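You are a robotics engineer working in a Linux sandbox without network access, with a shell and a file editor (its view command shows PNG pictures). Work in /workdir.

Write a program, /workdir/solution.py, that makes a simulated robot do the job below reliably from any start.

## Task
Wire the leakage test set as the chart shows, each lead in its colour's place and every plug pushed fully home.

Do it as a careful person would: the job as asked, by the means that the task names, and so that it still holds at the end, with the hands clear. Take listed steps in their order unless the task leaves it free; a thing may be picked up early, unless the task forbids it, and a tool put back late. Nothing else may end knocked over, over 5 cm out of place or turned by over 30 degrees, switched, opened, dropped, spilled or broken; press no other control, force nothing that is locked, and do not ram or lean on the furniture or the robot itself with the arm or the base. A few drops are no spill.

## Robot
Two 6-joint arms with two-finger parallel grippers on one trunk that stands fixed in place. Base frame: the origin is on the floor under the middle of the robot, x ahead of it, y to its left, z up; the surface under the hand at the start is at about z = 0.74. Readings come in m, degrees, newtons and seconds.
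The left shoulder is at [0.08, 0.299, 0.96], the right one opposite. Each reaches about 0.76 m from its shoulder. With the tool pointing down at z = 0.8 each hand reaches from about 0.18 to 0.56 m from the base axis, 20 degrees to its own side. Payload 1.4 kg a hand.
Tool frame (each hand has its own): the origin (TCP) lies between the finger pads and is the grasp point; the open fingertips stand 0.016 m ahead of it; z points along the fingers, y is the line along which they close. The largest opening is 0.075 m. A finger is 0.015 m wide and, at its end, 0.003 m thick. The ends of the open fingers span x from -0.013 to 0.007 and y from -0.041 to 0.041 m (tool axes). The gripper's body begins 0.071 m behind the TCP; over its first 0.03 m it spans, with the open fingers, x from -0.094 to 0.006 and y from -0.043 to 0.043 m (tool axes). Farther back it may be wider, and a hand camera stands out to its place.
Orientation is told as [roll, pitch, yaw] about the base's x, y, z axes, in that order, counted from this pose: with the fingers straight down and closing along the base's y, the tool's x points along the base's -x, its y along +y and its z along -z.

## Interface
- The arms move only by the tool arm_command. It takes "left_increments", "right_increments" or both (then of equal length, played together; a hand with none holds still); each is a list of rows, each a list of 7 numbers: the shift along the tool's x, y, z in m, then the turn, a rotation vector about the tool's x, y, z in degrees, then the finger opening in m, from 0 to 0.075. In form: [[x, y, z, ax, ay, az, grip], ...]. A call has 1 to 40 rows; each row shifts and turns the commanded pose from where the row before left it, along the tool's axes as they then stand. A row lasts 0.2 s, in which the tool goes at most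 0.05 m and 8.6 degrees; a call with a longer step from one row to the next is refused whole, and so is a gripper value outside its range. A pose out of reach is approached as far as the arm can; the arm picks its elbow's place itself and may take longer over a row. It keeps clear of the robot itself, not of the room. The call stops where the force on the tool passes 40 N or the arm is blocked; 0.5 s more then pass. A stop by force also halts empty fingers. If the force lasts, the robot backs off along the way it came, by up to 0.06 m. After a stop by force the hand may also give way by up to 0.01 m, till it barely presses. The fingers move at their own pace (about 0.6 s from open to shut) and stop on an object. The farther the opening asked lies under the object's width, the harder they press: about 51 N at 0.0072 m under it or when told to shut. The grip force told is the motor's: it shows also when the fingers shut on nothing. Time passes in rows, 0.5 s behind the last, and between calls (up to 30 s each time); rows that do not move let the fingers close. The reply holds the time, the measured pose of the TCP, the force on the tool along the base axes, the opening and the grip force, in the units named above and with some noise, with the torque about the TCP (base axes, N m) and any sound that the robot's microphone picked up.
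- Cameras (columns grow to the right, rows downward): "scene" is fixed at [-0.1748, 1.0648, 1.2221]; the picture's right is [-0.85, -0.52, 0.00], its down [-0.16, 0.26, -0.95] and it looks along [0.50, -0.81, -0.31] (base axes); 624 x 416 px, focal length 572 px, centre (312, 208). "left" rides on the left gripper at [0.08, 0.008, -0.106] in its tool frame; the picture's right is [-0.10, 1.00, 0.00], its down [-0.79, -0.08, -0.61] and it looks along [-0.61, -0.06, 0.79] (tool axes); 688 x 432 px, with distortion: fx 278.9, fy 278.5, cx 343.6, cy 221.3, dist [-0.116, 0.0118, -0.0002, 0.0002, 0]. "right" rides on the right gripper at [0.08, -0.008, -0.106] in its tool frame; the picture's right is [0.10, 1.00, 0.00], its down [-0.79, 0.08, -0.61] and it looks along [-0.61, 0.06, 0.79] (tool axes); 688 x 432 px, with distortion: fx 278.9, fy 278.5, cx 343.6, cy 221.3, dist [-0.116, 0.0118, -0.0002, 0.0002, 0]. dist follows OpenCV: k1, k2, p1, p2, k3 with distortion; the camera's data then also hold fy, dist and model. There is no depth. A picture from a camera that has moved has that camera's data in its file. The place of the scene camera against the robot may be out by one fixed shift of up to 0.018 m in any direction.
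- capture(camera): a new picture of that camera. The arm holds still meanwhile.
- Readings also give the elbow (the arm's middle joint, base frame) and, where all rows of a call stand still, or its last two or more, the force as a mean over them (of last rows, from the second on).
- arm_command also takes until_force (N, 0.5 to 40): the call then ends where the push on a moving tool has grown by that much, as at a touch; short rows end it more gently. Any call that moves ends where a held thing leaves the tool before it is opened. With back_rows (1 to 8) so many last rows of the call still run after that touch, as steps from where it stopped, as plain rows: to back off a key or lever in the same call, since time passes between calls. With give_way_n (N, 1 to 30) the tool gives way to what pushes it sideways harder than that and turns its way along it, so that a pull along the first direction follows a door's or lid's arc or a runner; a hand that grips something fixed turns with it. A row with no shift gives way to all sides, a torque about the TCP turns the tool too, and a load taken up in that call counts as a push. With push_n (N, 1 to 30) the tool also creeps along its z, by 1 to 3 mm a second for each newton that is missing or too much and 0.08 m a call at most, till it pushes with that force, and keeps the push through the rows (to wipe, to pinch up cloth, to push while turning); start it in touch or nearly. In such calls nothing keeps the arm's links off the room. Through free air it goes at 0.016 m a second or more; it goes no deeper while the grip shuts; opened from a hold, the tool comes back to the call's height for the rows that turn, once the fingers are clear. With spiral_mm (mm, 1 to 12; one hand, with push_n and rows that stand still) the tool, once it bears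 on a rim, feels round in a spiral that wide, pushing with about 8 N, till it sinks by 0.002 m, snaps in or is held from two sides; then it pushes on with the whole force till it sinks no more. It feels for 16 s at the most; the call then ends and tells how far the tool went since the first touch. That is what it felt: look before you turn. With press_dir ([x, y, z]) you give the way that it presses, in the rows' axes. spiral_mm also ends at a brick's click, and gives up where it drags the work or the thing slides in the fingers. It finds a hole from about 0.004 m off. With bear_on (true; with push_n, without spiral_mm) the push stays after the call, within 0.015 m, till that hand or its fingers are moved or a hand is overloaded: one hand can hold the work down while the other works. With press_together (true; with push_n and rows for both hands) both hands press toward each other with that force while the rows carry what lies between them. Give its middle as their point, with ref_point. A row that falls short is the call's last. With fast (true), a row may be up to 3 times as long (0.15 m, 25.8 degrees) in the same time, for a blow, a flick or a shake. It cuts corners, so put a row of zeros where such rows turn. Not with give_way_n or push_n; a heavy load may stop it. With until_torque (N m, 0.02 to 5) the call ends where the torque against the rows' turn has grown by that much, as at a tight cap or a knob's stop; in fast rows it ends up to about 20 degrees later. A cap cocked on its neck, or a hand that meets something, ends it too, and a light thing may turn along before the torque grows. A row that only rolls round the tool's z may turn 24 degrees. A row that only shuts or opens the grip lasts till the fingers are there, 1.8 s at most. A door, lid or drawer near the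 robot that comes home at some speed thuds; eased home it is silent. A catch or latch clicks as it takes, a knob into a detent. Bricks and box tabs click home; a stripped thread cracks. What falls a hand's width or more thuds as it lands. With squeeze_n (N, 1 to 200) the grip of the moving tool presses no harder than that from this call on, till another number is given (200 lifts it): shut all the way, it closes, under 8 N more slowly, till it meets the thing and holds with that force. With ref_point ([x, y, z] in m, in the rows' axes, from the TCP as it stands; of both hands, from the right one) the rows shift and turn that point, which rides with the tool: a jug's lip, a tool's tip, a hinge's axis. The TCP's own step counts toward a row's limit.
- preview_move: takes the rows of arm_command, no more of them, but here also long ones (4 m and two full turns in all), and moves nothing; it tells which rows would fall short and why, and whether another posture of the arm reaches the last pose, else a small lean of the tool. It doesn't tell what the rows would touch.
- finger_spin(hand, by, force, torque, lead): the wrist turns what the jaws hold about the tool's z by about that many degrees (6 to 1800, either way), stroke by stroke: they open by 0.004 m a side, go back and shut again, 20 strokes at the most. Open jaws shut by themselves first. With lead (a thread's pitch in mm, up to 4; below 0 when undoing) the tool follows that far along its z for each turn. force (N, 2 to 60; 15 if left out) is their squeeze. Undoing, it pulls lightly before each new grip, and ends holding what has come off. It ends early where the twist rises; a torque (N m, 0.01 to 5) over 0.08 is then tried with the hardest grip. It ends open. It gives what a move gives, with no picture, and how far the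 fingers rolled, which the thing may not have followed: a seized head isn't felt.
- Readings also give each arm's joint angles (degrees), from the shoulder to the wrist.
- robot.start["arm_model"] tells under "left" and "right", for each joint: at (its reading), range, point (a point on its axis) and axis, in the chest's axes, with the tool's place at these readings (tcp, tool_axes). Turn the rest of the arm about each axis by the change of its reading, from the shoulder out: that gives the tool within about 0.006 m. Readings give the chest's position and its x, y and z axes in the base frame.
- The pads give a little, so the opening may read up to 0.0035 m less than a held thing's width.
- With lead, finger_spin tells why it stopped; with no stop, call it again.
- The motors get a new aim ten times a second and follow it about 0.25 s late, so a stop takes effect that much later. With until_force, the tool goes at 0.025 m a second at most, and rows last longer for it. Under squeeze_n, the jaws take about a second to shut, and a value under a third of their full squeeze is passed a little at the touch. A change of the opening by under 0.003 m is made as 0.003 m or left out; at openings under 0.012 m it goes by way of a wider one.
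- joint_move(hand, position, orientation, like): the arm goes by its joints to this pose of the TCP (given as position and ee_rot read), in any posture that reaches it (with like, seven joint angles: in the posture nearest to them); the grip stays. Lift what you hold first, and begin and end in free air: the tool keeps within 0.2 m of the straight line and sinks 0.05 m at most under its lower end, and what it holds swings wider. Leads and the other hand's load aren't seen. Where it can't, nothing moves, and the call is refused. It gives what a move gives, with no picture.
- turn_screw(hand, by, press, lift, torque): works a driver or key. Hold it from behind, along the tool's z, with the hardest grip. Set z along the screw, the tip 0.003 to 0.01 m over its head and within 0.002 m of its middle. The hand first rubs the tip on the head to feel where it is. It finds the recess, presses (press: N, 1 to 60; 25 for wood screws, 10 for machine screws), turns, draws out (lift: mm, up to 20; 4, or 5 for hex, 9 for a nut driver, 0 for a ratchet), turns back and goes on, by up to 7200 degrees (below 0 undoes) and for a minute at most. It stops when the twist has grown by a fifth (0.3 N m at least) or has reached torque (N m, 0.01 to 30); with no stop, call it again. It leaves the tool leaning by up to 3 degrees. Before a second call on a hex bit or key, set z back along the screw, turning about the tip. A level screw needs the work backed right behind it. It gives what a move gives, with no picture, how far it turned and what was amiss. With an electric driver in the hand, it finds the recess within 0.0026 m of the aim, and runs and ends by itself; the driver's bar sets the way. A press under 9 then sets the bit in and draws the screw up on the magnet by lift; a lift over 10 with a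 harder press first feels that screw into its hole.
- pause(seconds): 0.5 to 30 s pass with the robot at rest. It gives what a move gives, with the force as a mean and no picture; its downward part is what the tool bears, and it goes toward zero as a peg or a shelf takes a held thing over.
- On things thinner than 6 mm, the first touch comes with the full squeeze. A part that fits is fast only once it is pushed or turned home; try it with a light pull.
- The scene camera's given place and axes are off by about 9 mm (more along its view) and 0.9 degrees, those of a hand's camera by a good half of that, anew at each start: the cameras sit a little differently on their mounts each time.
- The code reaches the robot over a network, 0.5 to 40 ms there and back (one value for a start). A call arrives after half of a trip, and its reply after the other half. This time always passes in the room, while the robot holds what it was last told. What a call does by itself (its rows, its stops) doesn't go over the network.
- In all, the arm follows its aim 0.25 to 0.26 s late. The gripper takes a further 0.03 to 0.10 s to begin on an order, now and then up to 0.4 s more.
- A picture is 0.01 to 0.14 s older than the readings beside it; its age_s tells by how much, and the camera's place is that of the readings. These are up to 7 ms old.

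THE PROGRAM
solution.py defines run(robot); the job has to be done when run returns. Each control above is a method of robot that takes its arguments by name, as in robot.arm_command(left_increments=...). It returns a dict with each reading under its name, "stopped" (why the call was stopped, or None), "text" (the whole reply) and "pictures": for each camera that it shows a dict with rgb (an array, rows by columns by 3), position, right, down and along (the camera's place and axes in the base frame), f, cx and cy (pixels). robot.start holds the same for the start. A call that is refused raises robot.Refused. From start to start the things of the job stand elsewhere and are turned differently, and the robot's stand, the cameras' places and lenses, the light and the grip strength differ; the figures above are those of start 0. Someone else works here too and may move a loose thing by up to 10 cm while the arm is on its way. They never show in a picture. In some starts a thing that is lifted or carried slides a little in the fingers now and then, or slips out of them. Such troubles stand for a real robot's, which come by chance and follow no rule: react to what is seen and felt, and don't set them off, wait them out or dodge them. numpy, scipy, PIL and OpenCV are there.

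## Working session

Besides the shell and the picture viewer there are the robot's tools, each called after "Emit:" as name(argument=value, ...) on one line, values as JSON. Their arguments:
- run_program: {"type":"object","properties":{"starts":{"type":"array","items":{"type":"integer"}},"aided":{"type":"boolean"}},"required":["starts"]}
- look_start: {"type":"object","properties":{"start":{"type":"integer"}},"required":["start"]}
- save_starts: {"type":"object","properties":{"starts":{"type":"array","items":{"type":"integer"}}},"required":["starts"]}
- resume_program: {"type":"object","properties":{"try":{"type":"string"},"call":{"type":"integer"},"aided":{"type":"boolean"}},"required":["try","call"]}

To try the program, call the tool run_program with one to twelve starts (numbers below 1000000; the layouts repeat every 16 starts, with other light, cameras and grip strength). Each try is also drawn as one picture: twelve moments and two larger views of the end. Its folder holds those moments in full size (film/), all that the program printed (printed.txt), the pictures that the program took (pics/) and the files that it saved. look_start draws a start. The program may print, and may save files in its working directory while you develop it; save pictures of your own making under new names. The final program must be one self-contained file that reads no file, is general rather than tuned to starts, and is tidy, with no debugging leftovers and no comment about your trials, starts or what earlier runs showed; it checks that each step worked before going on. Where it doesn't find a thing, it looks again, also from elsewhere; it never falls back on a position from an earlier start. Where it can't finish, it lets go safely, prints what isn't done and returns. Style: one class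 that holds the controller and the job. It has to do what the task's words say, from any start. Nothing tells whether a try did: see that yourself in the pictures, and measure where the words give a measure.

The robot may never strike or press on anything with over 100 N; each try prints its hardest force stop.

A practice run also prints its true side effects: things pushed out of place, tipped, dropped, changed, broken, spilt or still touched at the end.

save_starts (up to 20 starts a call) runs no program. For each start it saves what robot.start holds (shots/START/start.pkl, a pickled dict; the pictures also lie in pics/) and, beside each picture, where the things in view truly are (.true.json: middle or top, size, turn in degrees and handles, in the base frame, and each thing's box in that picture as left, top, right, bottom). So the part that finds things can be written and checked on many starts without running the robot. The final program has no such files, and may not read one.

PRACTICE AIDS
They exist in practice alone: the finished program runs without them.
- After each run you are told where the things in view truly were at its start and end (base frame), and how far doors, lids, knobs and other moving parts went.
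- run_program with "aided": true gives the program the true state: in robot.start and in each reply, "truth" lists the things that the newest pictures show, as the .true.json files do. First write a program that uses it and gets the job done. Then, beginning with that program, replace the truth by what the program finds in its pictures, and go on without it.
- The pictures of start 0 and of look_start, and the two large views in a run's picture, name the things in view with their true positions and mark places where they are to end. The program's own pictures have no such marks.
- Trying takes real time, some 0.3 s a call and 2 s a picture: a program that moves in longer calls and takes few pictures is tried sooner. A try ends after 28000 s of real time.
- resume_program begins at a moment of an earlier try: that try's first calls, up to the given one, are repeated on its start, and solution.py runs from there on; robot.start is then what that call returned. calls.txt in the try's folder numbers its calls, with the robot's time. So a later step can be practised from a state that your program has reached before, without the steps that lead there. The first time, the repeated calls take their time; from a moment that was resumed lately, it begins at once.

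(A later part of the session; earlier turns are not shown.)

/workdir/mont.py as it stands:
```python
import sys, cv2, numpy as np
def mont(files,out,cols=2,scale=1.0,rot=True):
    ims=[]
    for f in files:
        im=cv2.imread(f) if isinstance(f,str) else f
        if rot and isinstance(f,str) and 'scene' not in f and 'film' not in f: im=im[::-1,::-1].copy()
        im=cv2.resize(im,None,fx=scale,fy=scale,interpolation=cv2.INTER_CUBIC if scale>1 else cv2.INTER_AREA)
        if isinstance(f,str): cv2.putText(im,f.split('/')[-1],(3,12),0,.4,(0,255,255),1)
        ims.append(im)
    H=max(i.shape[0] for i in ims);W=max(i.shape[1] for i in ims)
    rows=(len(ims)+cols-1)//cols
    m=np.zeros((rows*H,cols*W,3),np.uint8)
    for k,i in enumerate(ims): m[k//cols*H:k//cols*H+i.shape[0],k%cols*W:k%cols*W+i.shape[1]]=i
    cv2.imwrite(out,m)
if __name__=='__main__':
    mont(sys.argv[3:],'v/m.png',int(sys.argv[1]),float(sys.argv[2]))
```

```bash
cd /workdir; cat src/5_job.py
```

```text
    # ---------------------------------------------------------------- finding the way

    def use(self, hand):
        """Make room for this hand."""
        if self.working != hand:
            self.park(self.working)
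        self.working = hand

    def travel(self, hand, target, height=0.1, step=0.03, **options):
        """Go to a pose by way of a height at which the fingers pass over plugs and cables."""
        start = self.where(hand)
        way = [pose((0, 0, max(0, height - end[2, 3]))) @ end for end in (start, target)]
        if np.linalg.norm(twist(inverse(start) @ target)[3:]) > 2.2:
            way.insert(1, hand_pose((way[0][:3, 3] + way[1][:3, 3]) / 2, 0, TILT))
        return self.move(hand, *way, target, step=step, **options)

    def shift(self, hand, *steps, **options):
        """Move the hand by these steps along the bench's axes, each counted from where it is now."""
        return self.move(hand, *[pose(step) @ self.where(hand) for step in steps], step=0.012, **options)

    def as_seen(self, view, target):
        """The pose to ask for so that the hand truly gets to the target, going by its last picture."""
        return self.where(view.hand) @ inverse(self.hand_in(view)) @ target

    def spare(self, hand, target):
        """The degrees that the joints have to spare at a pose and a little beyond and above it."""
        return min(self.aim_for(hand, pose(shift) @ target)[1] for shift in ((0.012, 0, 0), (0, 0, 0.06)))

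    def clearance(self, target, gap):
        """How far a hand at this pose stays from the instruments and the plugs in them."""
        camera = lattice((0.05, 0.1), (-0.032, 0.032), (-0.15, -0.1))
        parts = [GRIPPER, camera] + [(FINGER + [0, gap / 2, 0]) * [1, side, 1] for side in (-1, 1)]
        points = apply(target, np.vstack([np.linspace(first, second, 12) for part in parts
                                          for first, second in itertools.combinations(part, 2)]))
        boxes = [((0, -0.236, -1), (0.2, 0.236, 0.075)), ((0.03, -0.236, -1), (0.2, -0.1, 0.11))]
        boxes += [((-0.038, SOCKET_Y[socket] - 0.007, -1), (0, SOCKET_Y[socket] + 0.007, 0.047)) for socket in self.plugged]
        return min(np.maximum(low - points, points - high).max(1).min() for low, high in boxes)

    def middle(self):
        """The y on the bench that lies straight ahead of the robot."""
        return self.on_bench(pose((0.4, 0, 0)))[1, 3]

    def overview(self, y, ahead=0.0):
        """Two pictures from above of the bench around this y."""
        hand = self.working
        if SIDE[hand] * (y - self.middle()) < -0.06:
            hand = HANDS[1 - HANDS.index(hand)]
        self.use(hand)
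        self.grip[hand] = OPEN
        views = []
        for x, aside in ((-0.2, -0.035), (-0.13, 0.035)):
            self.travel(hand, hand_pose((x + ahead, y + aside, 0.15), 0, 3), step=0.04)
            views.append(self.look(hand))
        return views

    def clutter(self, views, points, but=None):
        """How much the leads, but for one, cover these places (0 to 1)."""
        total = weight = 0
        for view in views:
            pixels = self.pixels(view, points)
            shown = sample(self.clear_mask(view), pixels)
            leads = np.max([self.likeness(view, colour) for colour in HUES if colour != but], 0)
            if but:
                leads = leads * (1 - cv2.dilate(self.likeness(view, but), np.ones((3, 3))))
            total, weight = total + shown * sample(leads, pixels), weight + shown
        return (total + 0.01) / (weight + 0.1)

    # ---------------------------------------------------------------- taking a plug and putting it down

    @staticmethod
    def hold_on(plug, turn=0, tilt=TILT):
        """The hand's pose on a resting plug, turned against it by some degrees, and the plug's pose in
        that hand once the fingers have squared it up."""
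        pads = pose(apply(plug, [-0.007, 0, 0]), (0, 0, heading(plug) + np.radians(turn)))
        pads = pads @ pose(turn=(0, -np.arcsin(plug[2, 0]) * np.cos(np.radians(turn)), 0))
        grasp = pads @ hand_pose((-0.006, 0, -0.0025), 0, tilt)
        return grasp, inverse(grasp) @ pads @ pose(turn=(0, 0, np.pi * (abs(turn) > 90))) @ pose((0.007, 0, 0))

    def holds_plug(self, hand):
        return abs(self.reading[hand + "_finger_gap"] - 2 * BODY[1] + 0.0008) < 0.002

    def see_held(self, view, colour, held):
        """The plug's pose in the hand: as it was, unless the picture shows that it has slid."""
        before = self.hand_in(view) @ held
        plug, share = self.fit_plug([view], colour, before, HELD, (8, 5, 3, 2), in_hand=True)
        slide = twist(inverse(before) @ plug)
        print("   slide", (slide[:3] * 1e3).round(1), np.degrees(slide[3:]).round(1), round(share, 2))
        if share < 0.5 or (abs(slide[2]) < 0.001 and abs(slide[4]) < 0.035):
            return held
        return held @ pose(slide[:3] * [0, 0, 1], slide[3:] * [0, 1, 0])

    def snagged(self, view, colour, held):
        """Whether another cable runs between the fingers, over the held plug."""
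        top = lattice(np.linspace(-0.014, 0.010, 9), np.linspace(-0.005, 0.005, 11), [BODY[2]])
        hidden = 1 - sample(self.open_to(view, colour), self.pixels(view, apply(self.hand_in(view) @ held, top)))
        print("   hidden", hidden.mean().round(2))
        return hidden.mean() > 0.15

    def way_in(self, views, colour, grasp, tried):
        """Where the shut fingers can come down beside or on a plug without landing on another cable,
        as a shift from the grasp in its own level axes."""
        level = lying(*grasp[:2, 3], facing(grasp))
        column = lattice(np.linspace(-0.003, 0.013, 6), np.linspace(-0.007, 0.007, 8), (0.009, 0.018, 0.027))
        shifts = lattice((0, -0.016, 0.014), (0, -0.008, 0.008, -0.016, 0.016), [0])
        cost = self.clutter(views, apply(level, shifts[:, None] + column), colour).mean(1)
        cost += 2 * np.linalg.norm(shifts, axis=1) + [0.3 * tried.count(index) for index in range(len(shifts))]
        print("   way", cost.round(2))
        tried.append(cost.argmin())
        return level[:3, :3] @ shifts[cost.argmin()]

    def close_look(self, hand, plug, turn, tilt):
        """Look at a plug from beside and from behind; returns the pictures and its pose, or None for that."""
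        hover = pose((0, 0, 0.05)) @ self.hold_on(plug.pose, turn, tilt)[0]
        sides = [pose((0, 0, 0.03)) @ hover @ pose((0, aside, 0)) for aside in (-0.055, 0.055)]
        self.travel(hand, max(sides, key=lambda side: min(self.spare(hand, side), 15) + 1000 * min(self.clearance(side, 0.03), 0.015)))
        views = [self.look(hand)]
        self.move(hand, pose((0, 0, 0.02)) @ hover, hover)
        views.append(self.look(hand))
        flat, share = self.fit_plug(views[1:], plug.colour, lying(*plug.pose[:2, 3], heading(plug.pose)), LYING, (8, 5, 3, 2))
        self.note("flat", plug.colour, flat, share)
        poses = [self.resting(views, plug.colour, guess, (6, 4, 3, 2)) for guess in (flat, plug.pose)]
        if poses[0] is flat and share > 0.7:
            poses = [flat]
        score, seen = max(((self.plug_score(views, plug.colour, seen), seen) for seen in poses), key=lambda pair: pair[0])
        self.note("hover", plug.colour, seen, score)
        return views, seen if score > 0.25 else None

    def pick(self, hand, plug, turn, tilt):
        """Shut the fingers on a plug; returns its pose in the hand, or None.  The fingers come down
        shut and open only just above the plug, so that they part any cables that hang over it."""
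        self.use(hand)
        self.grip[hand] = opening = 0.024 + 0.0003 * min(abs(turn), 180 - abs(turn))
        views, seen = self.close_look(hand, plug, turn, tilt)
        if seen is None:
            self.mistaken.append(plug)
            return None
        plug.pose = seen
        grasp, held = self.hold_on(seen, turn, tilt)
        aside = self.way_in(views, plug.colour, grasp, self.ways_tried)
        grasp = self.as_seen(views[1], grasp)
        self.set_grip(hand, 0.0)
        above = pose((0, 0, 0.02)) @ grasp
        self.move(hand, pose(aside + [0, 0, 0.025]) @ above, pose(aside + [0, 0, 0.001]) @ above, step=0.008)
        if aside.any():
            self.settle(hand, pose(aside) @ above, 0.002)
            self.move(hand, above, step=0.005)
        self.settle(hand, above, 0.0015)
        self.set_grip(hand, opening)
        if not self.move(hand, pose((0, 0, 0.001)) @ grasp, step=0.005, until_force=SNAG):
            self.settle(hand, grasp, 0.0013)
        self.set_grip(hand, 0.0)
        view = self.look(hand)
        off = twist(inverse(self.hand_in(view) @ held) @ self.hold_on(seen)[0] @ self.hold_on(seen)[1])
        held = held @ pose(np.clip(off[:3], -0.004, 0.004) * [1, 0, 1], off[3:] * [0, 1, 0])
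        shut, share = self.fit_plug([view], plug.colour, self.hand_in(view) @ held, SQUARED, (8, 5, 3, 2), in_hand=True)
        self.note("seen", plug.colour, shut, share)
        pushed = (inverse(self.hand_in(view) @ held) @ shut)[0, 3]
        self.note("shut", plug.colour, self.hand_in(view) @ held, self.hand_in(view)[2, 3])
        if self.reading[hand + "_finger_gap"] > 0.007:
            return held @ pose((pushed * (abs(pushed) > 0.003), 0, 0))
        self.let_go(hand)
        return None

    def lift(self, hand, colour, held):
        """Raise the plug a little; returns whether it comes freely and sits well in the fingers."""
        if not self.holds_plug(hand):
            return False
        back = -0.01 * (self.where(hand) @ held)[:3, 0]
        if self.shift(hand, back + [0, 0, 0.006], back + [0, 0, 0.04], until_force=SNAG):
            return False
        view = self.look(hand)
        self.note("lifted", colour, self.hand_in(view) @ held, 0)
        return self.holds_plug(hand) and not self.snagged(view, colour, self.see_held(view, colour, held))

    def carry(self, hand, held, goal, anchor):
        """Take the held plug to a pose in an arc as high as its lead allows, whose other end is at the
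        anchor.  The cable thus comes out from under others and is laid over them.  Returns whether it got there."""
        start, end = self.where(hand), goal @ inverse(held)
        swing = facing(end) - facing(start)
        way = []
        for share in np.linspace(0, 1, 7):
            step = pose(turn=(0, 0, share * swing)) @ start
            step[:3, 3] = start[:3, 3] + share * (end[:3, 3] - start[:3, 3])
            step[0, 3] = min(step[0, 3], -0.085)
            step[2, 3] = np.clip(np.sqrt(max(0, SLACK ** 2 - np.sum((step[:2, 3] - anchor[:2]) ** 2))), 0.075, 0.18)
            while step[2, 3] > 0.095 and self.aim_for(hand, step)[1] < 3:
                step[2, 3] -= 0.02
            way.append(step)
        stopped = self.move(hand, *way, pose((0, 0, 0.03)) @ end, end, step=0.02, until_force=SNAG)
        return not stopped and self.holds_plug(hand)

    def let_go(self, hand):
        """Open the fingers a little and raise them."""
        self.set_grip(hand, 0.024)
        self.shift(hand, (-0.002, 0, 0.015), (-0.008, 0, 0.06))

    def free_spot(self, views, hand, held, plug, near, taker):
        """A pose for a plug on the bench near this place and clear of the leads, turned toward the sockets
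        as far as the hand can, and in reach of the taker."""
        patch = lattice(np.arange(-0.033, 0.037, 0.003), np.arange(-0.018, 0.019, 0.003), (0.003, 0.025))
        spots = lattice(np.arange(-0.2, -0.065, 0.01), np.arange(-0.22, 0.231, 0.01), [0])
        cost = self.clutter(views, spots[:, None] + patch).mean(1) + 0.4 * np.linalg.norm(spots[:, :2] - near, axis=1)
        cost += np.maximum(0, SIDE[hand] * (self.middle() - spots[:, 1]) - 0.15) * 10
        cost += np.maximum(0, SIDE[taker] * (self.middle() - spots[:, 1]) - 0.15) * 10
        for share in (0, 0.25, 0.5, 0.75, 1):
            for x, y, _ in spots[np.argsort(cost)[:40]]:
                spot = lying(x, y, share * heading(plug.pose))
                if self.spare(hand, spot @ inverse(held)) > 6 and (share or self.spare(taker, self.hold_on(spot)[0]) > 10):
                    return spot
        return lying(*plug.pose[:2, 3], heading(plug.pose))

    def lay_down(self, hand, held, spot):
        """Put the held plug on the bench at this pose, or as near to it as its lead lets it come."""
        target, here = spot @ inverse(held), self.where(hand)
        height = 0.07 if np.linalg.norm(here[:2, 3] - target[:2, 3]) > 0.06 else 0.02
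        if self.travel(hand, pose((0, 0, 0.004)) @ target, height, 0.015, until_force=SNAG):
            here = self.where(hand)
            self.shift(hand, (min(0, -0.07 - here[0, 3]), 0, 0.01 - here[2, 3]), until_force=SNAG)
        else:
            self.settle(hand, target, (0.005, 0.005, 0.002))
        self.let_go(hand)

    # ---------------------------------------------------------------- plugging in

    def at_socket(self, socket):
        return self.seat(socket) @ inverse(self.hold_on(lying(0, 0))[1])

    def line_up(self, hand, socket, held, view, offset):
        """Bring the pin's tip just before its socket; returns the gap that is left."""
        target = pose(offset - [PIN_LENGTH + 0.004, 0, 0]) @ self.seat(socket) @ inverse(held)
        for _ in range(5):
            aim = self.as_seen(view, target)
            self.move(hand, aim, step=0.008)
            self.settle(hand, aim, (0.0015, 0.0005, 0.0005))
            view = self.look(hand)
            miss = apply(self.hand_in(view) @ held, [PIN_TIP, 0, 0]) - [0, SOCKET_Y[socket], SOCKET_Z] - offset
            self.note("near", self.chart[socket], self.hand_in(view) @ held, 0)
            if np.linalg.norm(miss[1:]) < 0.0009:
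                break
        return -miss[0]

    def press(self, hand, held, gap):
        """Push the held plug straight in, ever harder, and rock it where it sticks.  The soft joints are
        wound up so that their force acts along the pin.  Returns how deep the pin went and whether it snapped."""
        start, origin = self.posture(hand, self.joint_reading(hand)), self.where(hand)
        bench = pose(turn=(0, 0, self.errors[3]))[:3, :3]
        tip = start.tool[:3, 3] + bench @ (apply(origin @ held, [PIN_TIP, 0, 0]) - apply(origin, -FINGERTIPS))
        jacobian = np.c_[np.cross(start.axes, tip - start.points), start.axes].T
        command, aside, depth, snapped = start.tool, np.array([0.0, 0.0, -1.5]), min(0.003, 0.006 - gap), False

        def lean(travel, force, pitch=0, yaw=0):
            nonlocal command
            joints = np.linalg.solve(jacobian, np.r_[bench[:, 0] * travel, bench @ np.radians([0, pitch, yaw])])
            joints += jacobian[:3].T @ bench @ (aside * min(1, force / 8) + [force, 0, 0]) / STIFFNESS
            aim = self.posture(hand, start.joints + np.degrees(joints)).tool
            stopped = self.play(hand, self.rows_between(hand, command, aim, 0.012) + self.still(hand, 3))
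            command = self.posture(hand, self.joint_reading(hand)).tool if stopped else aim
            return stopped

        depth, log = max(0.002, -gap), []
        for force, pitch, yaw in PUSHES:
            stopped = lean(gap + depth + FLEX * force, force, pitch, yaw)
            reached = self.where(hand)[0, 3] - origin[0, 3] - gap - FLEX * force
            log.append("%d/%d/%d:%.1f(%.0f,%.0f,%.0f)" % (force, pitch, yaw, reached * 1e3, *self.reading[hand + "_ft_force"]))
            if stopped:
                break
            depth = reached if force else depth
            if snapped or (force >= 12 and depth < 0.005):
                break
            snapped = "snap" in str(self.reading.get("heard"))
            if force >= 7:
                aside[1:] += 0.4 * (bench.T @ self.reading[hand + "_ft_force"])[1:]
        print("   press", *log, snapped)
        if depth > 0.007:
            lean(gap + depth, 1.5)
        else:
            lean(gap + depth - 0.002, 0)
        return depth, snapped

    def insert(self, hand, socket, held, anchor):
        """Take the held plug to its socket and push it in; returns the pose in the hand if it is still held."""
        colour, before = self.chart[socket], pose((-PIN_LENGTH - 0.018, 0, 0)) @ self.seat(socket)
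        if not self.carry(hand, held, before, anchor):
            return held
        for dy, dz in ((0, 0), (0, 0), (0, 2), (0, -2)):
            view = self.look(hand)
            if not self.holds_plug(hand):
                break
            held = self.see_held(view, colour, held)
            self.note("stand", colour, self.hand_in(view) @ held, 0)
            gap = self.line_up(hand, socket, held, view, np.array([0, dy, dz]) / 1000)
            depth, snapped = self.press(hand, held, gap)
            if depth > 0.007:
                self.plugged[socket] = colour
                self.let_go(hand)
                return None
            held = held @ pose((-np.clip(depth, -0.005, 0.005), 0, 0))
            self.move(hand, before @ inverse(held), step=0.008)
        return held

    def hand_for(self, socket):
        """The hand to work at a socket: the one in use if it reaches well."""
        spare = {hand: self.spare(hand, self.at_socket(socket)) for hand in HANDS}
        return self.working if spare[self.working] > 8 else max(spare, key=spare.get)

    def look_at(self, socket, aside=0.0):
        """A picture of a socket and its neighbours from close above."""
        hand = self.hand_for(socket)
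        self.use(hand)
        self.grip[hand] = 0.024
        self.travel(hand, pose((-0.01, aside, 0.06)) @ self.at_socket(socket))
        return self.look(hand)

    def standing_out(self, view, socket):
        """How far the plug in this socket is from home, or None if the picture shows none there."""
        fits = []
        for start in (0, -0.004, -0.008, -0.012):
            guess = pose((start, 0, 0)) @ self.seat(socket)
            plug, share = self.fit_plug([view], self.chart[socket], guess, SEATED, (3, 2, 2), in_hand=True)
            fits.append((share, self.seat(socket)[0, 3] - plug[0, 3]))
        print("   out", socket, np.round(fits, 4).tolist())
        share, out = max(fits)
        return out if share > 0.55 else None

    def push_home(self, view, socket, out):
        """Take hold of a plug that stands out of its socket and push it in."""
        hand, held = view.hand, self.hold_on(lying(0, 0))[1]
        grasp = self.as_seen(view, pose((-out, 0, 0)) @ self.at_socket(socket))
        self.move(hand, pose((0, 0, 0.02)) @ grasp, step=0.01)
        self.settle(hand, pose((0, 0, 0.02)) @ grasp, 0.0015)
        self.move(hand, grasp, step=0.005)
        self.settle(hand, grasp, (0.0015, 0.0007, 0.0015))
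        self.set_grip(hand, 0.0)
        if self.holds_plug(hand):
            self.press(hand, held, out - PIN_LENGTH)
        self.let_go(hand)

    def secure(self, socket):
        """See that the plug in this socket is fully home, or strike it off the list if it has come out."""
        out = None
        for aside in (0.0, 0.025, -0.025, 0.0):
            view = self.look_at(socket, aside)
            out = self.standing_out(view, socket)
            self.note("in", self.chart[socket], self.seat(socket), 0)
            if out is not None:
                if out < HOME:
                    return True
                self.push_home(view, socket, out)
        if out is None:
            del self.plugged[socket]
        return False

    def inspect(self):
        """Check all plugs once more; returns the sockets that are not as they should be."""
        faulty = [socket for socket in range(10) if socket not in self.plugged]
        groups = [(0, 1), (2, 3), (4, 5, 6), (7, 8, 9)]
        for group in groups if self.working == "left" else groups[::-1]:
            view = self.look_at(group[1], SOCKET_Y[list(group)].mean() - SOCKET_Y[group[1]])
            for socket in set(group) & set(self.plugged):
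                out = self.standing_out(view, socket)
                if (out is None or out >= HOME) and not self.secure(socket):
                    faulty.append(socket)
        return sorted(faulty)

    # ---------------------------------------------------------------- the job

    def read_chart(self):
        for hand in (self.working, *HANDS):
            self.use(hand)
            readings = []
            for x, y, z, tilt in ((-0.04, 0.03, 0.26, 58), (0.0, 0.08, 0.27, 56), (-0.1, 0.0, 0.26, 60), (-0.06, 0.12, 0.3, 55)):
                target = hand_pose((x, y, z), 0, tilt)
                if self.spare(hand, target) > 5:
                    self.travel(hand, target, step=0.04)
                    readings.append(self.chart_colours(self.snap(hand)))
                    if readings[-1] and readings.count(readings[-1]) == 2:
                        return readings[-1]
        raise self.Stuck("the chart cannot be read")

    def sockets_of(self, colour):
        return [socket for socket in range(10) if self.chart[socket] == colour]

    def open_sockets(self, colour):
        return [socket for socket in self.sockets_of(colour) if socket not in self.plugged]

    def locate(self, colour):
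        """Find the loose plugs of a lead, first where they were last seen, then all along the bench.
        Returns them and the pictures that show them."""
        wanted, best, shown = len(self.open_sockets(colour)), [], []
        places = [(0, np.mean([plug.pose[1, 3] for plug in self.loose[colour]]))] if self.loose[colour] else []
        for x, y in places + [(0, SOCKET_Y[self.sockets_of(colour)].mean()), (0.03, 0.17), (-0.05, 0.09), (0.03, 0),
                              (-0.05, -0.09), (0.03, -0.17), (-0.06, 0.2), (-0.06, -0.2)]:
            views = self.overview(y, x)
            plugs = self.find_plugs(views, colour)
            for plug in plugs:
                plug.score *= 0.6 ** sum(np.linalg.norm((plug.pose - other.pose)[:3, 3]) < 0.012 for other in self.mistaken)
                plug.score *= 0.5 if abs(plug.pose[1, 3]) > 0.275 else 1
            plugs = self.distinct(plugs)[:wanted]
            for plug in plugs:
                self.note("found", colour, plug.pose, plug.score)
            if plugs and (not best or plugs[0].score > best[0].score):
                best, shown = plugs, views
            if best and best[0].score > 0.42:
                break
        if not best:
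            raise self.Stuck("no loose %s plug is to be seen" % colour)
        self.loose[colour] = [plug for plug in best if plug.score > min(0.42, 0.7 * best[0].score)]
        return self.loose[colour], shown

    def pair_up(self, plugs, sockets):
        """Which plug goes into which socket next: so that the lead is neither crossed nor dragged
        and does not come to hang over its other plug."""
        plugs = sorted(plugs, key=lambda plug: -plug.pose[1, 3])
        costs = {}
        for taken, socket in itertools.product(range(len(plugs)), sockets):
            cost = abs(plugs[taken].pose[1, 3] - SOCKET_Y[socket]) * 0.01
            if len(plugs) == 2:
                apart = abs(plugs[1 - taken].pose[1, 3] - SOCKET_Y[socket])
                cost += (taken != sockets.index(socket)) * (1 - 2 * (self.cross and plugs[0].colour == 'blue')) + 30 * max(0, apart - 0.27) + 2 * (apart < 0.03)
                cost += 0.5 * ((SOCKET_Y[socket] > plugs[1 - taken].pose[1, 3]) != (taken == 0))
            costs[taken, socket] = cost
        taken, socket = min(costs, key=costs.get)
        return plugs[taken], socket

    def choose_grasp(self, plug, socket):
        """The hand, turn and tilt with which to take a plug, and whether it can go straight to its socket."""
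        options = []
        for hand, turn, tilt in itertools.product(HANDS, (0, 15, -15, 30, -30, 180), (TILT, 14, 0)):
            grasp = self.hold_on(plug.pose, turn, tilt)[0]
            spare = self.spare(hand, grasp)
            if spare > 4 and self.clearance(grasp, 0.026) > 0.001:
                spare_there = self.spare(hand, self.at_socket(socket))
                direct = turn != 180 and tilt == TILT and spare_there > 8
                worth = 100 * direct - min(abs(turn), 40) + 0.2 * tilt + 0.5 * min(spare, spare_there if direct else 30, 30)
                options.append((worth + 3 * (hand == self.working), hand, turn, tilt, direct))
        if not options:
            raise self.Stuck("a %s plug lies out of reach" % plug.colour)
        return max(options)[1:]

    def advance(self, colour):
        """Plug in one more plug of this lead, or bring it nearer to that."""
        plugs, views = self.locate(colour)
        plug, socket = self.pair_up(plugs, self.open_sockets(colour))
        ends = [self.seat(other) @ pose((RELIEF_END, 0, 0)) for other in self.sockets_of(colour) if other in self.plugged]
        anchor = (ends + [other.pose for other in plugs if other is not plug] + [plug.pose])[0][:3, 3]
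        hand, turn, tilt, direct = self.choose_grasp(plug, socket)
        print(colour, socket, hand, turn, tilt, direct)
        self.use(hand)
        if not direct:
            views = views + self.overview(self.middle())
        held = self.pick(hand, plug, turn, tilt)
        if held is None:
            return
        near, taker = plug.pose[:2, 3], hand
        if self.lift(hand, colour, held):
            self.ways_tried = []
            if direct:
                held = self.insert(hand, socket, held, anchor)
            else:
                near, taker = (-0.11, SOCKET_Y[socket]), self.hand_for(socket)
                self.carry(hand, held, pose((0, 0, 0.03)) @ self.free_spot(views, hand, held, plug, near, taker), anchor)
        if held is None:
            self.loose[colour] = [other for other in plugs if other is not plug]
            self.secure(socket)
        elif self.reading[hand + "_finger_gap"] > 0.007:
            plug.pose = self.free_spot(views, hand, held, plug, near, taker)
            self.lay_down(hand, held, plug.pose)

    def prepare(self):
        self.ways_tried, self.mistaken = [], []
        for hand in ("right", "left"):
            self.use(hand)
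            self.survey(hand)
        self.chart = self.read_chart()
        found = {colour: [] for colour in HUES}
        for y in (0.13, -0.13):
            views = self.overview(y)
            for colour in HUES:
                found[colour] += self.find_plugs(views, colour)
        for colour in HUES:
            self.loose[colour] = self.distinct(found[colour], 0.42)[:2]

    def wire(self):
        """Plug the leads in and check them; returns the sockets that are not done."""
        for _ in range(3):
            for colour in ORDER:
                try:
                    for _ in range(6):
                        if self.open_sockets(colour):
                            self.advance(colour)
                except self.Stuck as reason:
                    print("Put off:", reason)
            faulty = self.inspect()
            if not faulty:
                break
        return faulty
```

```bash
cd /workdir; cat sm.py; cat lg.sh; cat pv.py; cat off.py; cat ed.py; ls runs | tail -30; du -sh runs; df -h . | tail -1; free -m
```

```text
"""compact summary of runs: python3 sm.py PREFIX"""
import sys,glob,re,numpy as np
for d in sorted(glob.glob('/workdir/runs/'+sys.argv[1]+'*')):
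    print('==',d.split('/')[-1]); out=''
    for l in open(d+'/printed.txt'):
        l=re.sub(r'\s+',' ',l).replace('[ ','[').strip(); w=l.split()
        if not w: continue
        err=re.search(r'err \[(.*?)\] (\S+) tilt (\S+)',l); e=[float(x) for x in err.group(1).split()] if err else None
        q=re.search(r' q(\S+)',l); n=re.search(r' n(\d+) p(\d+)',l); h=re.search(r' h(\S+) p',l)
        if w[0] in('red','green','yellow','blue','black'): print(out) if out else 0; out='%s %s %s t%s/%s%s'%(w[0],w[1],w[2][0],w[3],w[4],'' if w[5]=='True' else ' VIA')
        elif w[0]=='hover': out+=' n%s p%s h%s q%.2f'%(n.group(1),n.group(2),h.group(1),float(q.group(1)))+(' ERR%s'%e if e and np.linalg.norm(e)>3 else '')+(' tilt'+err.group(3) if err and abs(float(err.group(3))-90)>2 else '')
        elif w[0]=='shut': g=float(re.search(r'gap(\S+)',l).group(1)); out+=' GAP%.0f'%g if abs(g-13.2)>1.2 else ''
        elif w[0]=='hidden': out+=' HID'+w[1] if float(w[1])>.08 else ''
        elif w[0]=='near': last=e
        elif w[0]=='stand': last=None
        elif w[0]=='press':
            k=re.findall(r'(\d+)/\S+?:(\S+?)\(',l); out+=' |%s F%s/%d d%s%s'%(' '.join('%.0f'%x for x in last) if last else '',k[-1][0],len(k),k[-1][1],'' if w[-1]=='True' else ' NOSNAP'); last=None
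        elif w[0]=='out':
            s,o=max(eval(l[l.index('['):])); out+=' OUT%s:%.2f/%.1f'%(w[1],s,o*1e3) if s<.7 or o>.001 else ''
        elif w[0]=='[stop]': out+=' STOP%s(%s)'%(w[1],' '.join(w[8:])[-28:])
        elif w[0]=='found': 
            if e and np.linalg.norm(e)>6 and float(q.group(1))>.5: out+=' FALSE:%s p%s q%.2f'%(w[1],n.group(2),float(q.group(1)))
        elif w[0] in('first','flat','way','seen','lifted','slide','in','[extra]'): 
            if w[0]=='[extra]' and 'snap' not in l: out+=' '+l[8:60]
        else: print(out) if out else 0; out=l[:200]
    print(out)
grep -v "^ *$" runs/$1*/printed.txt | grep -v "extra.*snap" | sed -e 's/np.float64//g' -e 's/  */ /g' -e 's/\[ /[/g' | cut -c1-${2:-200}
"""python3 pv.py RUN COLS SCALE k...  -> montage of the k-th snaps"""
import sys,glob,cv2,numpy as np
from mont import mont
def files(run): return [f for f in sorted(glob.glob(f'/workdir/runs/{run}*/pics/*.png'),key=lambda f:int(f.split('/')[-1].split('_')[0])) if not f.split('/')[-1].startswith('000') and 'scene' not in f]
if __name__=='__main__':
    F=files(sys.argv[1]); ims=[]
    for k in sys.argv[4:]:
        im=cv2.imread(F[int(k)])[::-1,::-1]
        im=np.ascontiguousarray((255*(im/255.)**.8).astype(np.uint8)); cv2.putText(im,'p'+k,(3,22),0,.7,(0,255,255),2); ims.append(im)
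    mont(ims,'v/m.png',int(sys.argv[2]),float(sys.argv[3]))
"""offline access to a run's views"""
import pickle,glob,sys,time,numpy as np,cv2
from devlib import *
from mont import mont
from pv import files
exec(source())
class Run:
    def __init__(s,run):
        s.dir=glob.glob(f'/workdir/runs/{run}*')[0]; s.V=pickle.load(open(s.dir+'/views.pkl','rb')); s.F=files(run)[-len(s.V):]
        s.w=w=LeakageSetWiring.__new__(LeakageSetWiring); w.__dict__.update(pickle.load(open(s.dir+'/end.pkl','rb')))
        s.o=np.array([min((.49,.54),key=lambda x:abs(x-w.errors[0])),min((-.022,.028,.078,.128),key=lambda y:abs(y-w.errors[1])),.74])
    def view(s,k):
        d=s.V[k]; rgb=cv2.imread(s.F[k])[...,::-1]; s.w.plugged=d['plugged']
        v=SimpleNamespace(hand=d['hand'],lens=dict(d['lens'],rgb=rgb),pose=d['pose'].copy(),gap=d['gap'],maps={},rgb=cv2.GaussianBlur(rgb.astype(np.float32),(0,0),.6))
        s.w.clear_mask(v); return v
    def truth(s,k,colour):
        return [pose(np.array(t['centre'])-s.o,(0,0,np.radians(t['yaw']+90)))@pose(turn=(0,np.radians(90-t['tilt']),0))@pose((-.0085,0,0)) for t in (s.V[k]['truth'] or []) if t['name']==colour+' banana plug']
    def centres(s,k,colour):
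        return [np.array(t['centre'])-s.o for t in (s.V[k]['truth'] or []) if t['name']==colour+' banana plug']
    def crop(s,v,plugs,at,size=(110,100),z=4,text='',img=None):
        im=np.asarray(v.lens['rgb'])[...,::-1] if img is None else img
        im=cv2.resize((255*(im/255.)**.7).astype(np.uint8),None,fx=z,fy=z,interpolation=cv2.INTER_CUBIC)
        for p,c in zip(plugs,((255,0,255),(0,255,255),(255,255,0))):
            for u in s.w.pixels(v,apply(p,s.w.plug_outline(apply(inverse(p),v.pose[:3,3]))[0])): cv2.circle(im,tuple(np.round((u+.5)*z-.5).astype(int)),1,c,-1)
        u=s.w.pixels(v,at)*z; cr=cv2.getRectSubPix(im,(size[0]*z,size[1]*z),tuple(map(float,u)))[::-1,::-1].copy()
        cv2.putText(cr,text,(2,14),0,.5,(0,255,255),1); return cr
def sub(path,*pairs):
    s=open(path).read()
    for a,b in pairs:
        if isinstance(a,tuple):
            i=s.index(a[0]); j=s.index(a[1],i) if a[1] else len(s); s=s[:i]+b+s[j:]
        else:
            assert a in s,a; s=s.replace(a,b)
    open(path,'w').write(s)
002_start1
003_start1
003_start13
003_start6
004_start1
005_start1
006_start1
007_start1
008_start1
009_start1
010_start1
011_start1
012_start1
013_start1
014_start1
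014_start3
014_start7
014_start8
015_start1
015_start17
015_start21
015_start23
015_start24
015_start5
015_start7
015_start8
1.2G	runs
/dev/vda        252G  2.6G   79G   4% /
               total        used        free      shared  buff/cache   available
Mem:            3984         313        3593          13         306        3671
Swap:              0           0           0
```

```bash
cd /workdir; python3 sm.py 015 | cut -c1-330
```

```text
== 015_start1
['black', 'red', 'red', 'yellow', 'black', 'blue', 'green', 'green', 'yellow', 'blue'] 46
red 1 l t0/28 n54 p24 h24 q1.00 |-1 0 1 F18/9 d17.1
red 2 l t0/28 n94 p33 h-69 q1.00 |1 1 1 F18/8 d17.9
green 7 l t0/28 n130 p42 h3 q1.00 |1 1 -0 F12/5 d2.8 NOSNAP |-2 1 1 F18/8 d17.4
green 6 l t0/28 n194 p55 h43 q1.00 |0 1 0 F16/7 d18.7
yellow 3 l t0/28 n235 p64 h-32 q0.92 |-1 1 1 F18/8 d17.5
yellow 8 l t0/28 n270 p73 h-67 q1.00 ERR[1.8, -2.4, 0.5] |4 0 -1 F18/12 d22.1
blue 5 l t0/28 n316 p82 h-12 q1.00 |1 1 -1 F16/7 d18.9
blue 9 l t0/28 VIA n356 p93 h17 q0.35 STOP363(nged by as much as was asked) GAP0
blue 9 l t0/28 VIA n379 p100 h22 q1.00 397 {'heard': 'thud'} FALSE:blue p104 q0.84
blue 9 r t0/28 n405 p106 h-44 q0.42 tilt109 HID0.26 STOP430(the arm was blocked)
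blue 9 r t0/28 n439 p114 h-34 q0.45 |1 -0 -0 F18/10 d19.5
black 4 l t0/28 n481 p124 h8 q0.61 HID0.62 STOP498(nged by as much as was asked) STOP499(nged by as much as was asked)
black 0 l t-15/28 n543 p146 h84 q0.00 ERR[-239.1, 28.3, 0.1]
black 0 l t0/28 n585 p166 h6 q0.00 ERR[-3.9, 0.6, 0.1]
black 4 l t0/28 n627 p186 h-92 q0.00 ERR[-241.3, -19.7, -26.1] tilt109
black 4 l t0/28 n669 p206 h10 q0.24 ERR[0.6, -0.8, -5.4] tilt109
black 4 l t0/28 n711 p226 h13 q0.00 ERR[27.8, -16.0, 0.2] OUT2:0.60/0.3 OUT3:0.79/1.7 OUT3:0.64/0.7 OUT8:0.97/1.4
black 0 l t0/28 n763 p251 h14 q0.00 ERR[20.0, 17.8, -0.0]
black 0 l t-15/28 n805 p271 h91 q0.00 ERR[-243.3, 52.3, 0.1]
black 0 l t0/28 n847 p291 h20 q0.04 ERR[13.7, -4.2, 13.4]
Traceback (most recent call last):
File "solution.py", line 8, in run
f=w.wire(); w.park(w.working)
File "<string>", line 1303, in wire
File "/workdir/devlib.py", line 41, in advance
if s.count>getattr(s,'limit',20): raise RuntimeError('limit')
^^^^^^^^^^^^^^^^^^^^^^^^^^^
RuntimeError: limit
real 2311 282 232
faulty None
== 015_start17
['black', 'red', 'red', 'yellow', 'black', 'blue', 'green', 'green', 'yellow', 'blue'] 46
red 1 l t0/28 n54 p24 h24 q1.00 |0 1 0 F16/7 d17.1
red 2 l t0/28 n90 p33 h-68 q1.00 |4 1 -1 F19/13 d20.6
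green 7 l t0/28 n136 p43 h3 q1.00 |0 1 -0 F18/8 d19.4
green 6 l t0/28 n177 p52 h44 q1.00 |0 1 -0 F18/8 d19.3
yellow 3 l t0/28 n219 p62 h-32 q0.80 |-0 1 1 F18/10 d18.8
yellow 8 l t0/28 n259 p71 h-66 q1.00 ERR[2.7, -2.4, 0.2] |4 1 -1 F19/14 d22.9
blue 5 l t0/28 n310 p81 h-12 q0.98 |-1 1 -0 F18/9 d16.8
blue 9 l t0/28 VIA n351 p92 h47 q0.98 tilt83
blue 9 r t0/28 n374 p98 h-55 q1.00 tilt80 |0 -0 -0 F18/8 d17.6
black 4 l t0/28 n415 p108 h8 q0.74 |0 1 -0 F18/8 d18.3
black 0 l t0/28 n466 p125 h41 q0.71 |1 1 -1 F12/5 d2.5 NOSNAP STOP521( (hand on something outside)) |-1 1 1 F21/17 d6.2 NOSNAP OUT0:0.87/3.5 | F12/5 d17.5 OUT4:0.53/-1.4
real 1514 68 244
faulty []
== 015_start21
['black', 'red', 'red', 'yellow', 'black', 'blue', 'green', 'green', 'yellow', 'blue'] 48
red 2 l t0/28 n56 p25 h-21 q1.00 |0 1 -0 F18/8 d17.2
red 1 l t0/28 n92 p35 h-34 q1.00 |2 1 -0 F16/7 d18.4
green 7 l t0/28 n126 p44 h-17 q1.00 |0 1 -0 F18/10 d20.1
green 6 r t0/28 n168 p53 h61 q1.00 |-0 -0 -1 F16/7 d19.3
yellow 8 r t0/28 n203 p62 h1 q1.00 |0 0 0 F12/5 d3.0 NOSNAP |-3 0 1 F16/7 d16.8
yellow 3 l t0/28 n271 p77 h-25 q0.91 |6 1 -4 F21/21 d23.8
blue 5 l t0/28 n323 p87 h-26 q0.90 |0 1 1 F12/5 d4.9 NOSNAP |-4 1 1 F12/5 d-0.1 NOSNAP |-4 1 2 F12/5 d0.5 NOSNAP |-4 1 2 F12/5 d-3.4 NOSNAP
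blue 5 l t0/28 n399 p104 h1 q0.70 tilt87 STOP427(the arm was blocked) |8 1 -6 F19/13 d-5.4 NOSNAP OUT5:0.09/9.4 OUT5:0.00/12.0 OUT5:0.12/15.0 OUT5:0.13/8.6
blue 5 l t15/28 n446 p116 h-28 q0.97 tilt82 STOP460(ool passed its limit at 40 N) |-3 1 1 F16/7 d16.3
blue 9 l t0/28 n488 p125 h68 q1.00 ERR[-2.5, 2.6, -1.5] tilt86 |-1 1 1 F12/5 d0.5 NOSNAP |-2 1 1 F16/7 d17.7
black 0 l t0/28 n542 p137 h-19 q0.48 |1 2 -0 F18/10 d17.6
black 4 l t0/28 n586 p147 h-34 q0.55 STOP592(nged by as much as was asked) HID0.53 STOP597(ool passed its limit at 56 N)
black 4 l t0/28 n612 p155 h-26 q0.47 STOP617(nged by as much as was asked) GAP0
black 4 l t0/28 n645 p168 h-31 q0.48 HID0.44
black 4 l t0/28 n667 p174 h-38 q0.80 |-0 0 0 F18/8 d17.6 OUT4:0.63/-0.3
real 2089 81 204
faulty []
== 015_start23
['black', 'red', 'red', 'yellow', 'black', 'blue', 'green', 'green', 'yellow', 'blue'] 46
red 1 l t0/28 n54 p24 h-10 q1.00 |1 1 1 F12/5 d3.7 NOSNAP STOP93( (hand on something outside)) |-2 1 2 F18/12 d8.1 NOSNAP OUT1:0.97/2.7 | F12/5 d17.4
red 2 l t0/28 n120 p37 h-65 q1.00 |-0 0 -0 F18/10 d18.1
green 7 l t0/28 n157 p46 h-2 q1.00 |0 0 -0 F18/10 d20.1
green 6 r t0/28 n194 p55 h64 q1.00 |1 -0 -0 F16/7 d20.6
yellow 3 l t0/28 n231 p64 h2 q1.00 |-0 1 0 F18/10 d18.9
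yellow 8 r t0/28 n268 p73 h-49 q1.00 |2 0 -0 F12/5 d3.2 NOSNAP |-1 -0 -0 F18/8 d16.7
blue 5 l t0/28 n327 p87 h23 q1.00 |2 0 -0 F18/10 d19.9
blue 9 l t0/28 n369 p98 h80 q0.97 |2 0 -1 F18/10 d22.4
black 4 l t-30/28 n418 p111 h96 q0.52 |2 0 -1 F18/10 d21.6
black 0 l t-15/28 n456 p120 h81 q0.63 |4 1 -7 F21/21 d23.7 NOSNAP OUT0:0.30/-0.8 OUT0:0.37/-1.3 OUT0:0.31/-0.6 OUT0:0.30/-0.7
Put off: a black plug lies out of reach OUT4:0.60/-0.8
Put off: a black plug lies out of reach OUT4:0.59/0.0
Put off: a black plug lies out of reach OUT4:0.65/-0.8
real 1750 84 200
faulty [0]
== 015_start24
Traceback (most recent call last):
File "solution.py", line 7, in run
w.prepare(); print(w.chart,r.n)
~~~~~~~~~^^
File "<string>", line 1285, in prepare
File "<string>", line 819, in use
File "<string>", line 773, in park
File "/workdir/devlib.py", line 33, in play
st=B.play(s,hand,rows,**o); import sys as _s
File "<string>", line 743, in play
File "/workdir/devlib.py", line 11, in f
o=getattr(s.r,name)(**kw); s.n+=1
~~~~~~~~~~~~^^
Refused: 0.0751 is not a number from 0 to 0.075
real 0 0 91
faulty None
== 015_start5
Traceback (most recent call last):
File "solution.py", line 7, in run
w.prepare(); print(w.chart,r.n)
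~~~~~~~~~^^
File "<string>", line 1285, in prepare
File "<string>", line 819, in use
File "<string>", line 773, in park
File "/workdir/devlib.py", line 33, in play
st=B.play(s,hand,rows,**o); import sys as _s
File "<string>", line 743, in play
File "/workdir/devlib.py", line 11, in f
o=getattr(s.r,name)(**kw); s.n+=1
~~~~~~~~~~~~^^
Refused: 0.0751 is not a number from 0 to 0.075
real 0 0 91
faulty None
== 015_start7
['black', 'red', 'red', 'yellow', 'black', 'blue', 'green', 'green', 'yellow', 'blue'] 48
red 1 l t0/28 n56 p25 h-10 q1.00 |1 1 -0 F18/10 d19.2
red 2 l t0/28 n93 p34 h-70 q1.00 |0 1 -0 F18/8 d17.7
green 7 l t0/28 n131 p43 h-1 q1.00 |2 0 -0 F18/10 d21.2
green 6 r t0/28 n168 p52 h64 q1.00 |0 0 -1 F18/9 d19.3
yellow 3 l t0/28 n213 p62 h2 q1.00 |-0 1 1 F12/5 d0.5 NOSNAP |-1 1 1 F16/7 d17.2
yellow 8 r t0/28 n268 p75 h-49 q1.00 tilt87 |4 -0 -0 F18/10 d22.4
blue 5 l t0/28 n305 p84 h22 q1.00 |1 1 -1 F18/10 d19.7
blue 9 l t0/28 n344 p93 h71 q0.98 STOP349(nged by as much as was asked) GAP0
blue 9 l t0/28 n361 p98 h71 q0.98 STOP366(nged by as much as was asked) GAP0
blue 9 l t0/28 n378 p103 h76 q0.89 STOP384(nged by as much as was asked) GAP0
blue 9 l t0/28 n396 p108 h73 q0.91 ERR[1.4, 3.3, -2.0] STOP401(nged by as much as was asked) GAP0
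blue 9 l t0/28 n413 p113 h75 q0.90 ERR[-0.2, 3.5, -3.2] STOP419(nged by as much as was asked) GAP0
black 4 l t0/28 n431 p118 h28 q0.76 |0 1 1 F18/8 d18.1
black 0 l t0/28 n471 p127 h50 q0.65 |1 1 -0 F16/7 d18.6 OUT4:0.55/-0.2
blue 9 l t180/28 VIA n520 p142 h140 q0.76 ERR[-3.4, 0.4, 7.6] tilt55 544 {'heard': 'thud'}
blue 9 l t30/28 n557 p150 h-135 q0.04 ERR[-32.7, 3.9, -13.0] tilt106
blue 9 l t0/28 n565 p154 h-2 q0.40 tilt106 |-0 1 2 F16/7 d20.8 OUT4:0.62/-0.6
real 1800 75 245
faulty []
== 015_start8
['black', 'red', 'red', 'yellow', 'black', 'blue', 'green', 'green', 'yellow', 'blue'] 49
red 1 l t0/28 n58 p25 h16 q1.00 |1 1 0 F16/7 d18.4
red 2 l t0/28 n94 p34 h-61 q1.00 |0 1 0 F18/9 d17.9
green 7 r t0/28 n131 p43 h3 q1.00 |1 -0 -0 F16/7 d19.4
green 6 l t0/28 n171 p53 h55 q1.00 |0 1 -1 F16/7 d19.4
yellow 3 l t-30/28 n210 p62 h17 q1.00 |1 1 0 F18/8 d18.7
yellow 8 r t15/28 n255 p71 h-43 q0.86 tilt80 |-1 0 1 F18/10 d18.7
blue 5 l t0/28 n291 p80 h28 q1.00 |2 0 0 F16/7 d20.8
blue 9 l t0/28 VIA n343 p92 h35 q0.94 HID0.38
blue 9 l t0/28 VIA n372 p100 h49 q1.00
blue 9 r t0/28 n398 p106 h-16 q0.94 ERR[2.8, 1.3, 1.1] GAP0
blue 9 r t0/28 n431 p111 h-19 q0.50 GAP0
blue 9 r t0/28 n474 p116 h-19 q0.70 ERR[2.7, 1.4, -0.0] GAP0
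black 4 l t0/28 n518 p121 h10 q0.80 |1 0 -1 F18/10 d19.9
black 0 l t0/28 n557 p130 h71 q0.65 |2 1 -1 F18/9 d18.4 OUT4:0.57/-0.1
blue 9 r t0/28 n605 p143 h-20 q0.61 |1 0 -1 F18/8 d18.7 OUT4:0.70/-1.1
real 1642 70 240
faulty []
```

```bash
cd /workdir; ls runs/015_start17 runs/015_start17/film; cat mont.py; python3 pv.py 015_start7 3 0.8 92 93 94 96 97 98
```

```text
runs/015_start17:
calls.txt
end.pkl
film
film.png
pics
printed.txt
solution.py
state128.pkl
state169.pkl
state211.pkl
state249.pkl
state302.pkl
state339.pkl
state365.pkl
state406.pkl
state442.pkl
state46.pkl
state82.pkl
trace.txt
views.pkl

runs/015_start17/film:
00_0s.png
01_26s.png
02_50s.png
03_110s.png
04_141s.png
05_191s.png
06_252s.png
07_320s.png
08_408s.png
09_586s.png
10_733s.png
11_867s.png
import sys, cv2, numpy as np
def mont(files,out,cols=2,scale=1.0,rot=True):
    ims=[]
    for f in files:
        im=cv2.imread(f) if isinstance(f,str) else f
        if rot and isinstance(f,str) and 'scene' not in f and 'film' not in f: im=im[::-1,::-1].copy()
        im=cv2.resize(im,None,fx=scale,fy=scale,interpolation=cv2.INTER_CUBIC if scale>1 else cv2.INTER_AREA)
        if isinstance(f,str): cv2.putText(im,f.split('/')[-1],(3,12),0,.4,(0,255,255),1)
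        ims.append(im)
    H=max(i.shape[0] for i in ims);W=max(i.shape[1] for i in ims)
    rows=(len(ims)+cols-1)//cols
    m=np.zeros((rows*H,cols*W,3),np.uint8)
    for k,i in enumerate(ims): m[k//cols*H:k//cols*H+i.shape[0],k%cols*W:k%cols*W+i.shape[1]]=i
    cv2.imwrite(out,m)
if __name__=='__main__':
    mont(sys.argv[3:],'v/m.png',int(sys.argv[1]),float(sys.argv[2]))
```

View /workdir/v/m.png

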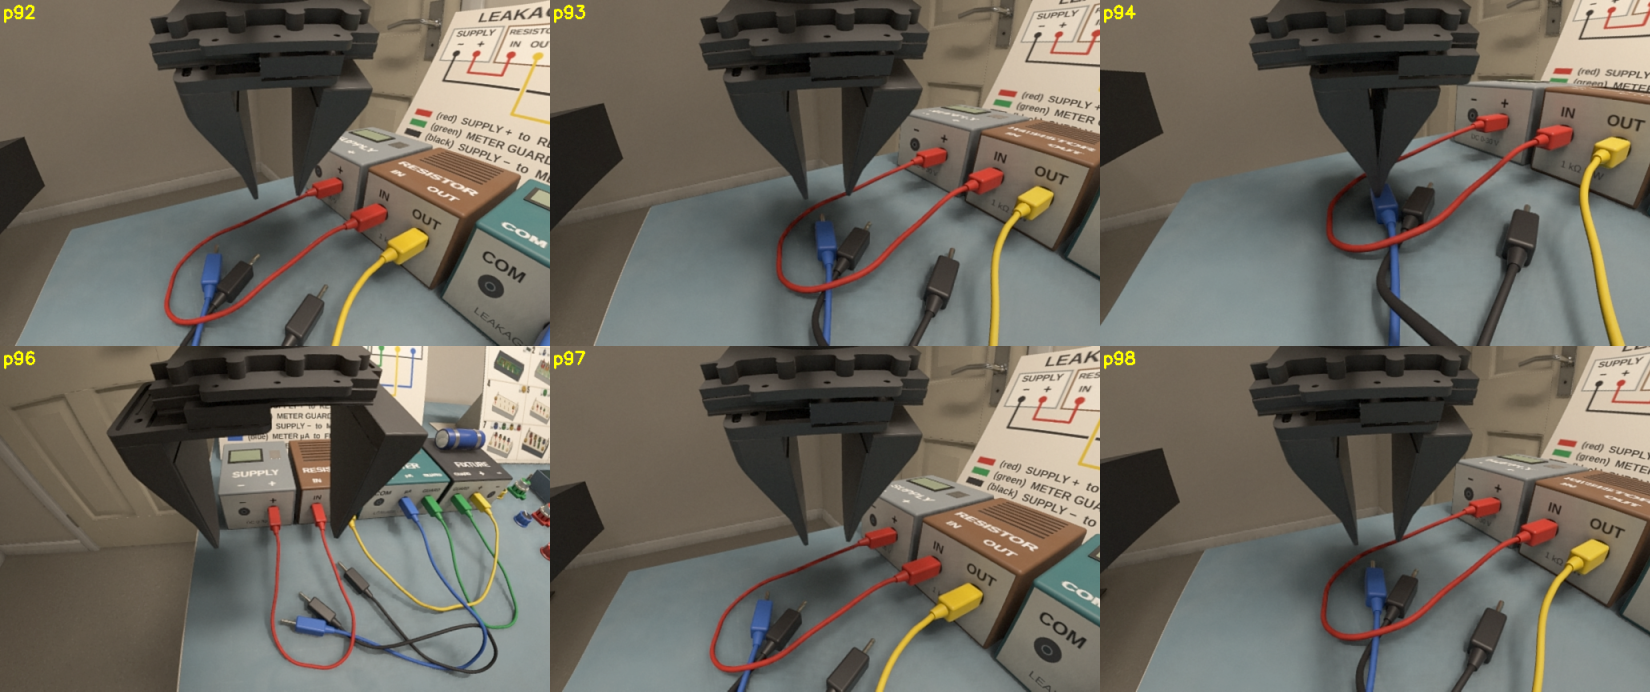

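```bash
cd /workdir; ls shots | head -30; python3 - <<'E'
import json,glob,numpy as np
for s in range(16):
    T={}
    for f in glob.glob(f'shots/{s}/pics/*.true.json'):
        d=json.load(open(f)); d=d if isinstance(d,list) else d.get('things',d)
        for t in d: T[(t['name'],tuple(np.round(t.get('centre',t.get('top',[0,0,0])),3)))]=t
    if s==0: print(set(k[0] for k in T))
    ref=[t for k,t in T.items() if 'meter' in k[0].lower() and 'plug' not in k[0]]
    if s==0: print(ref)
    out=[]
    for c in ('blue','black','green','red','yellow'):
        out+=[(c[:3],t['centre'][0],t['centre'][1],t['yaw']) for k,t in T.items() if k[0]==c+' banana plug']
    print(s,len(out),ref[0].get('centre') if ref else None)
E
```

```text
0
1
10
11
12
13
14
15
2
3
4
5
6
7
8
9
{'red test lead', 'blue test lead', 'black banana plug', 'yellow banana plug', 'green banana plug', 'yellow test lead', 'black test lead', 'red banana plug', 'green test lead', 'blue banana plug', 'dial panel'}
[]
0 10 None
1 10 None
2 10 None
3 10 None
4 10 None
5 10 None
6 10 None
7 10 None
8 10 None
9 10 None
10 10 None
11 10 None
12 10 None
13 10 None
14 10 None
15 10 None
```

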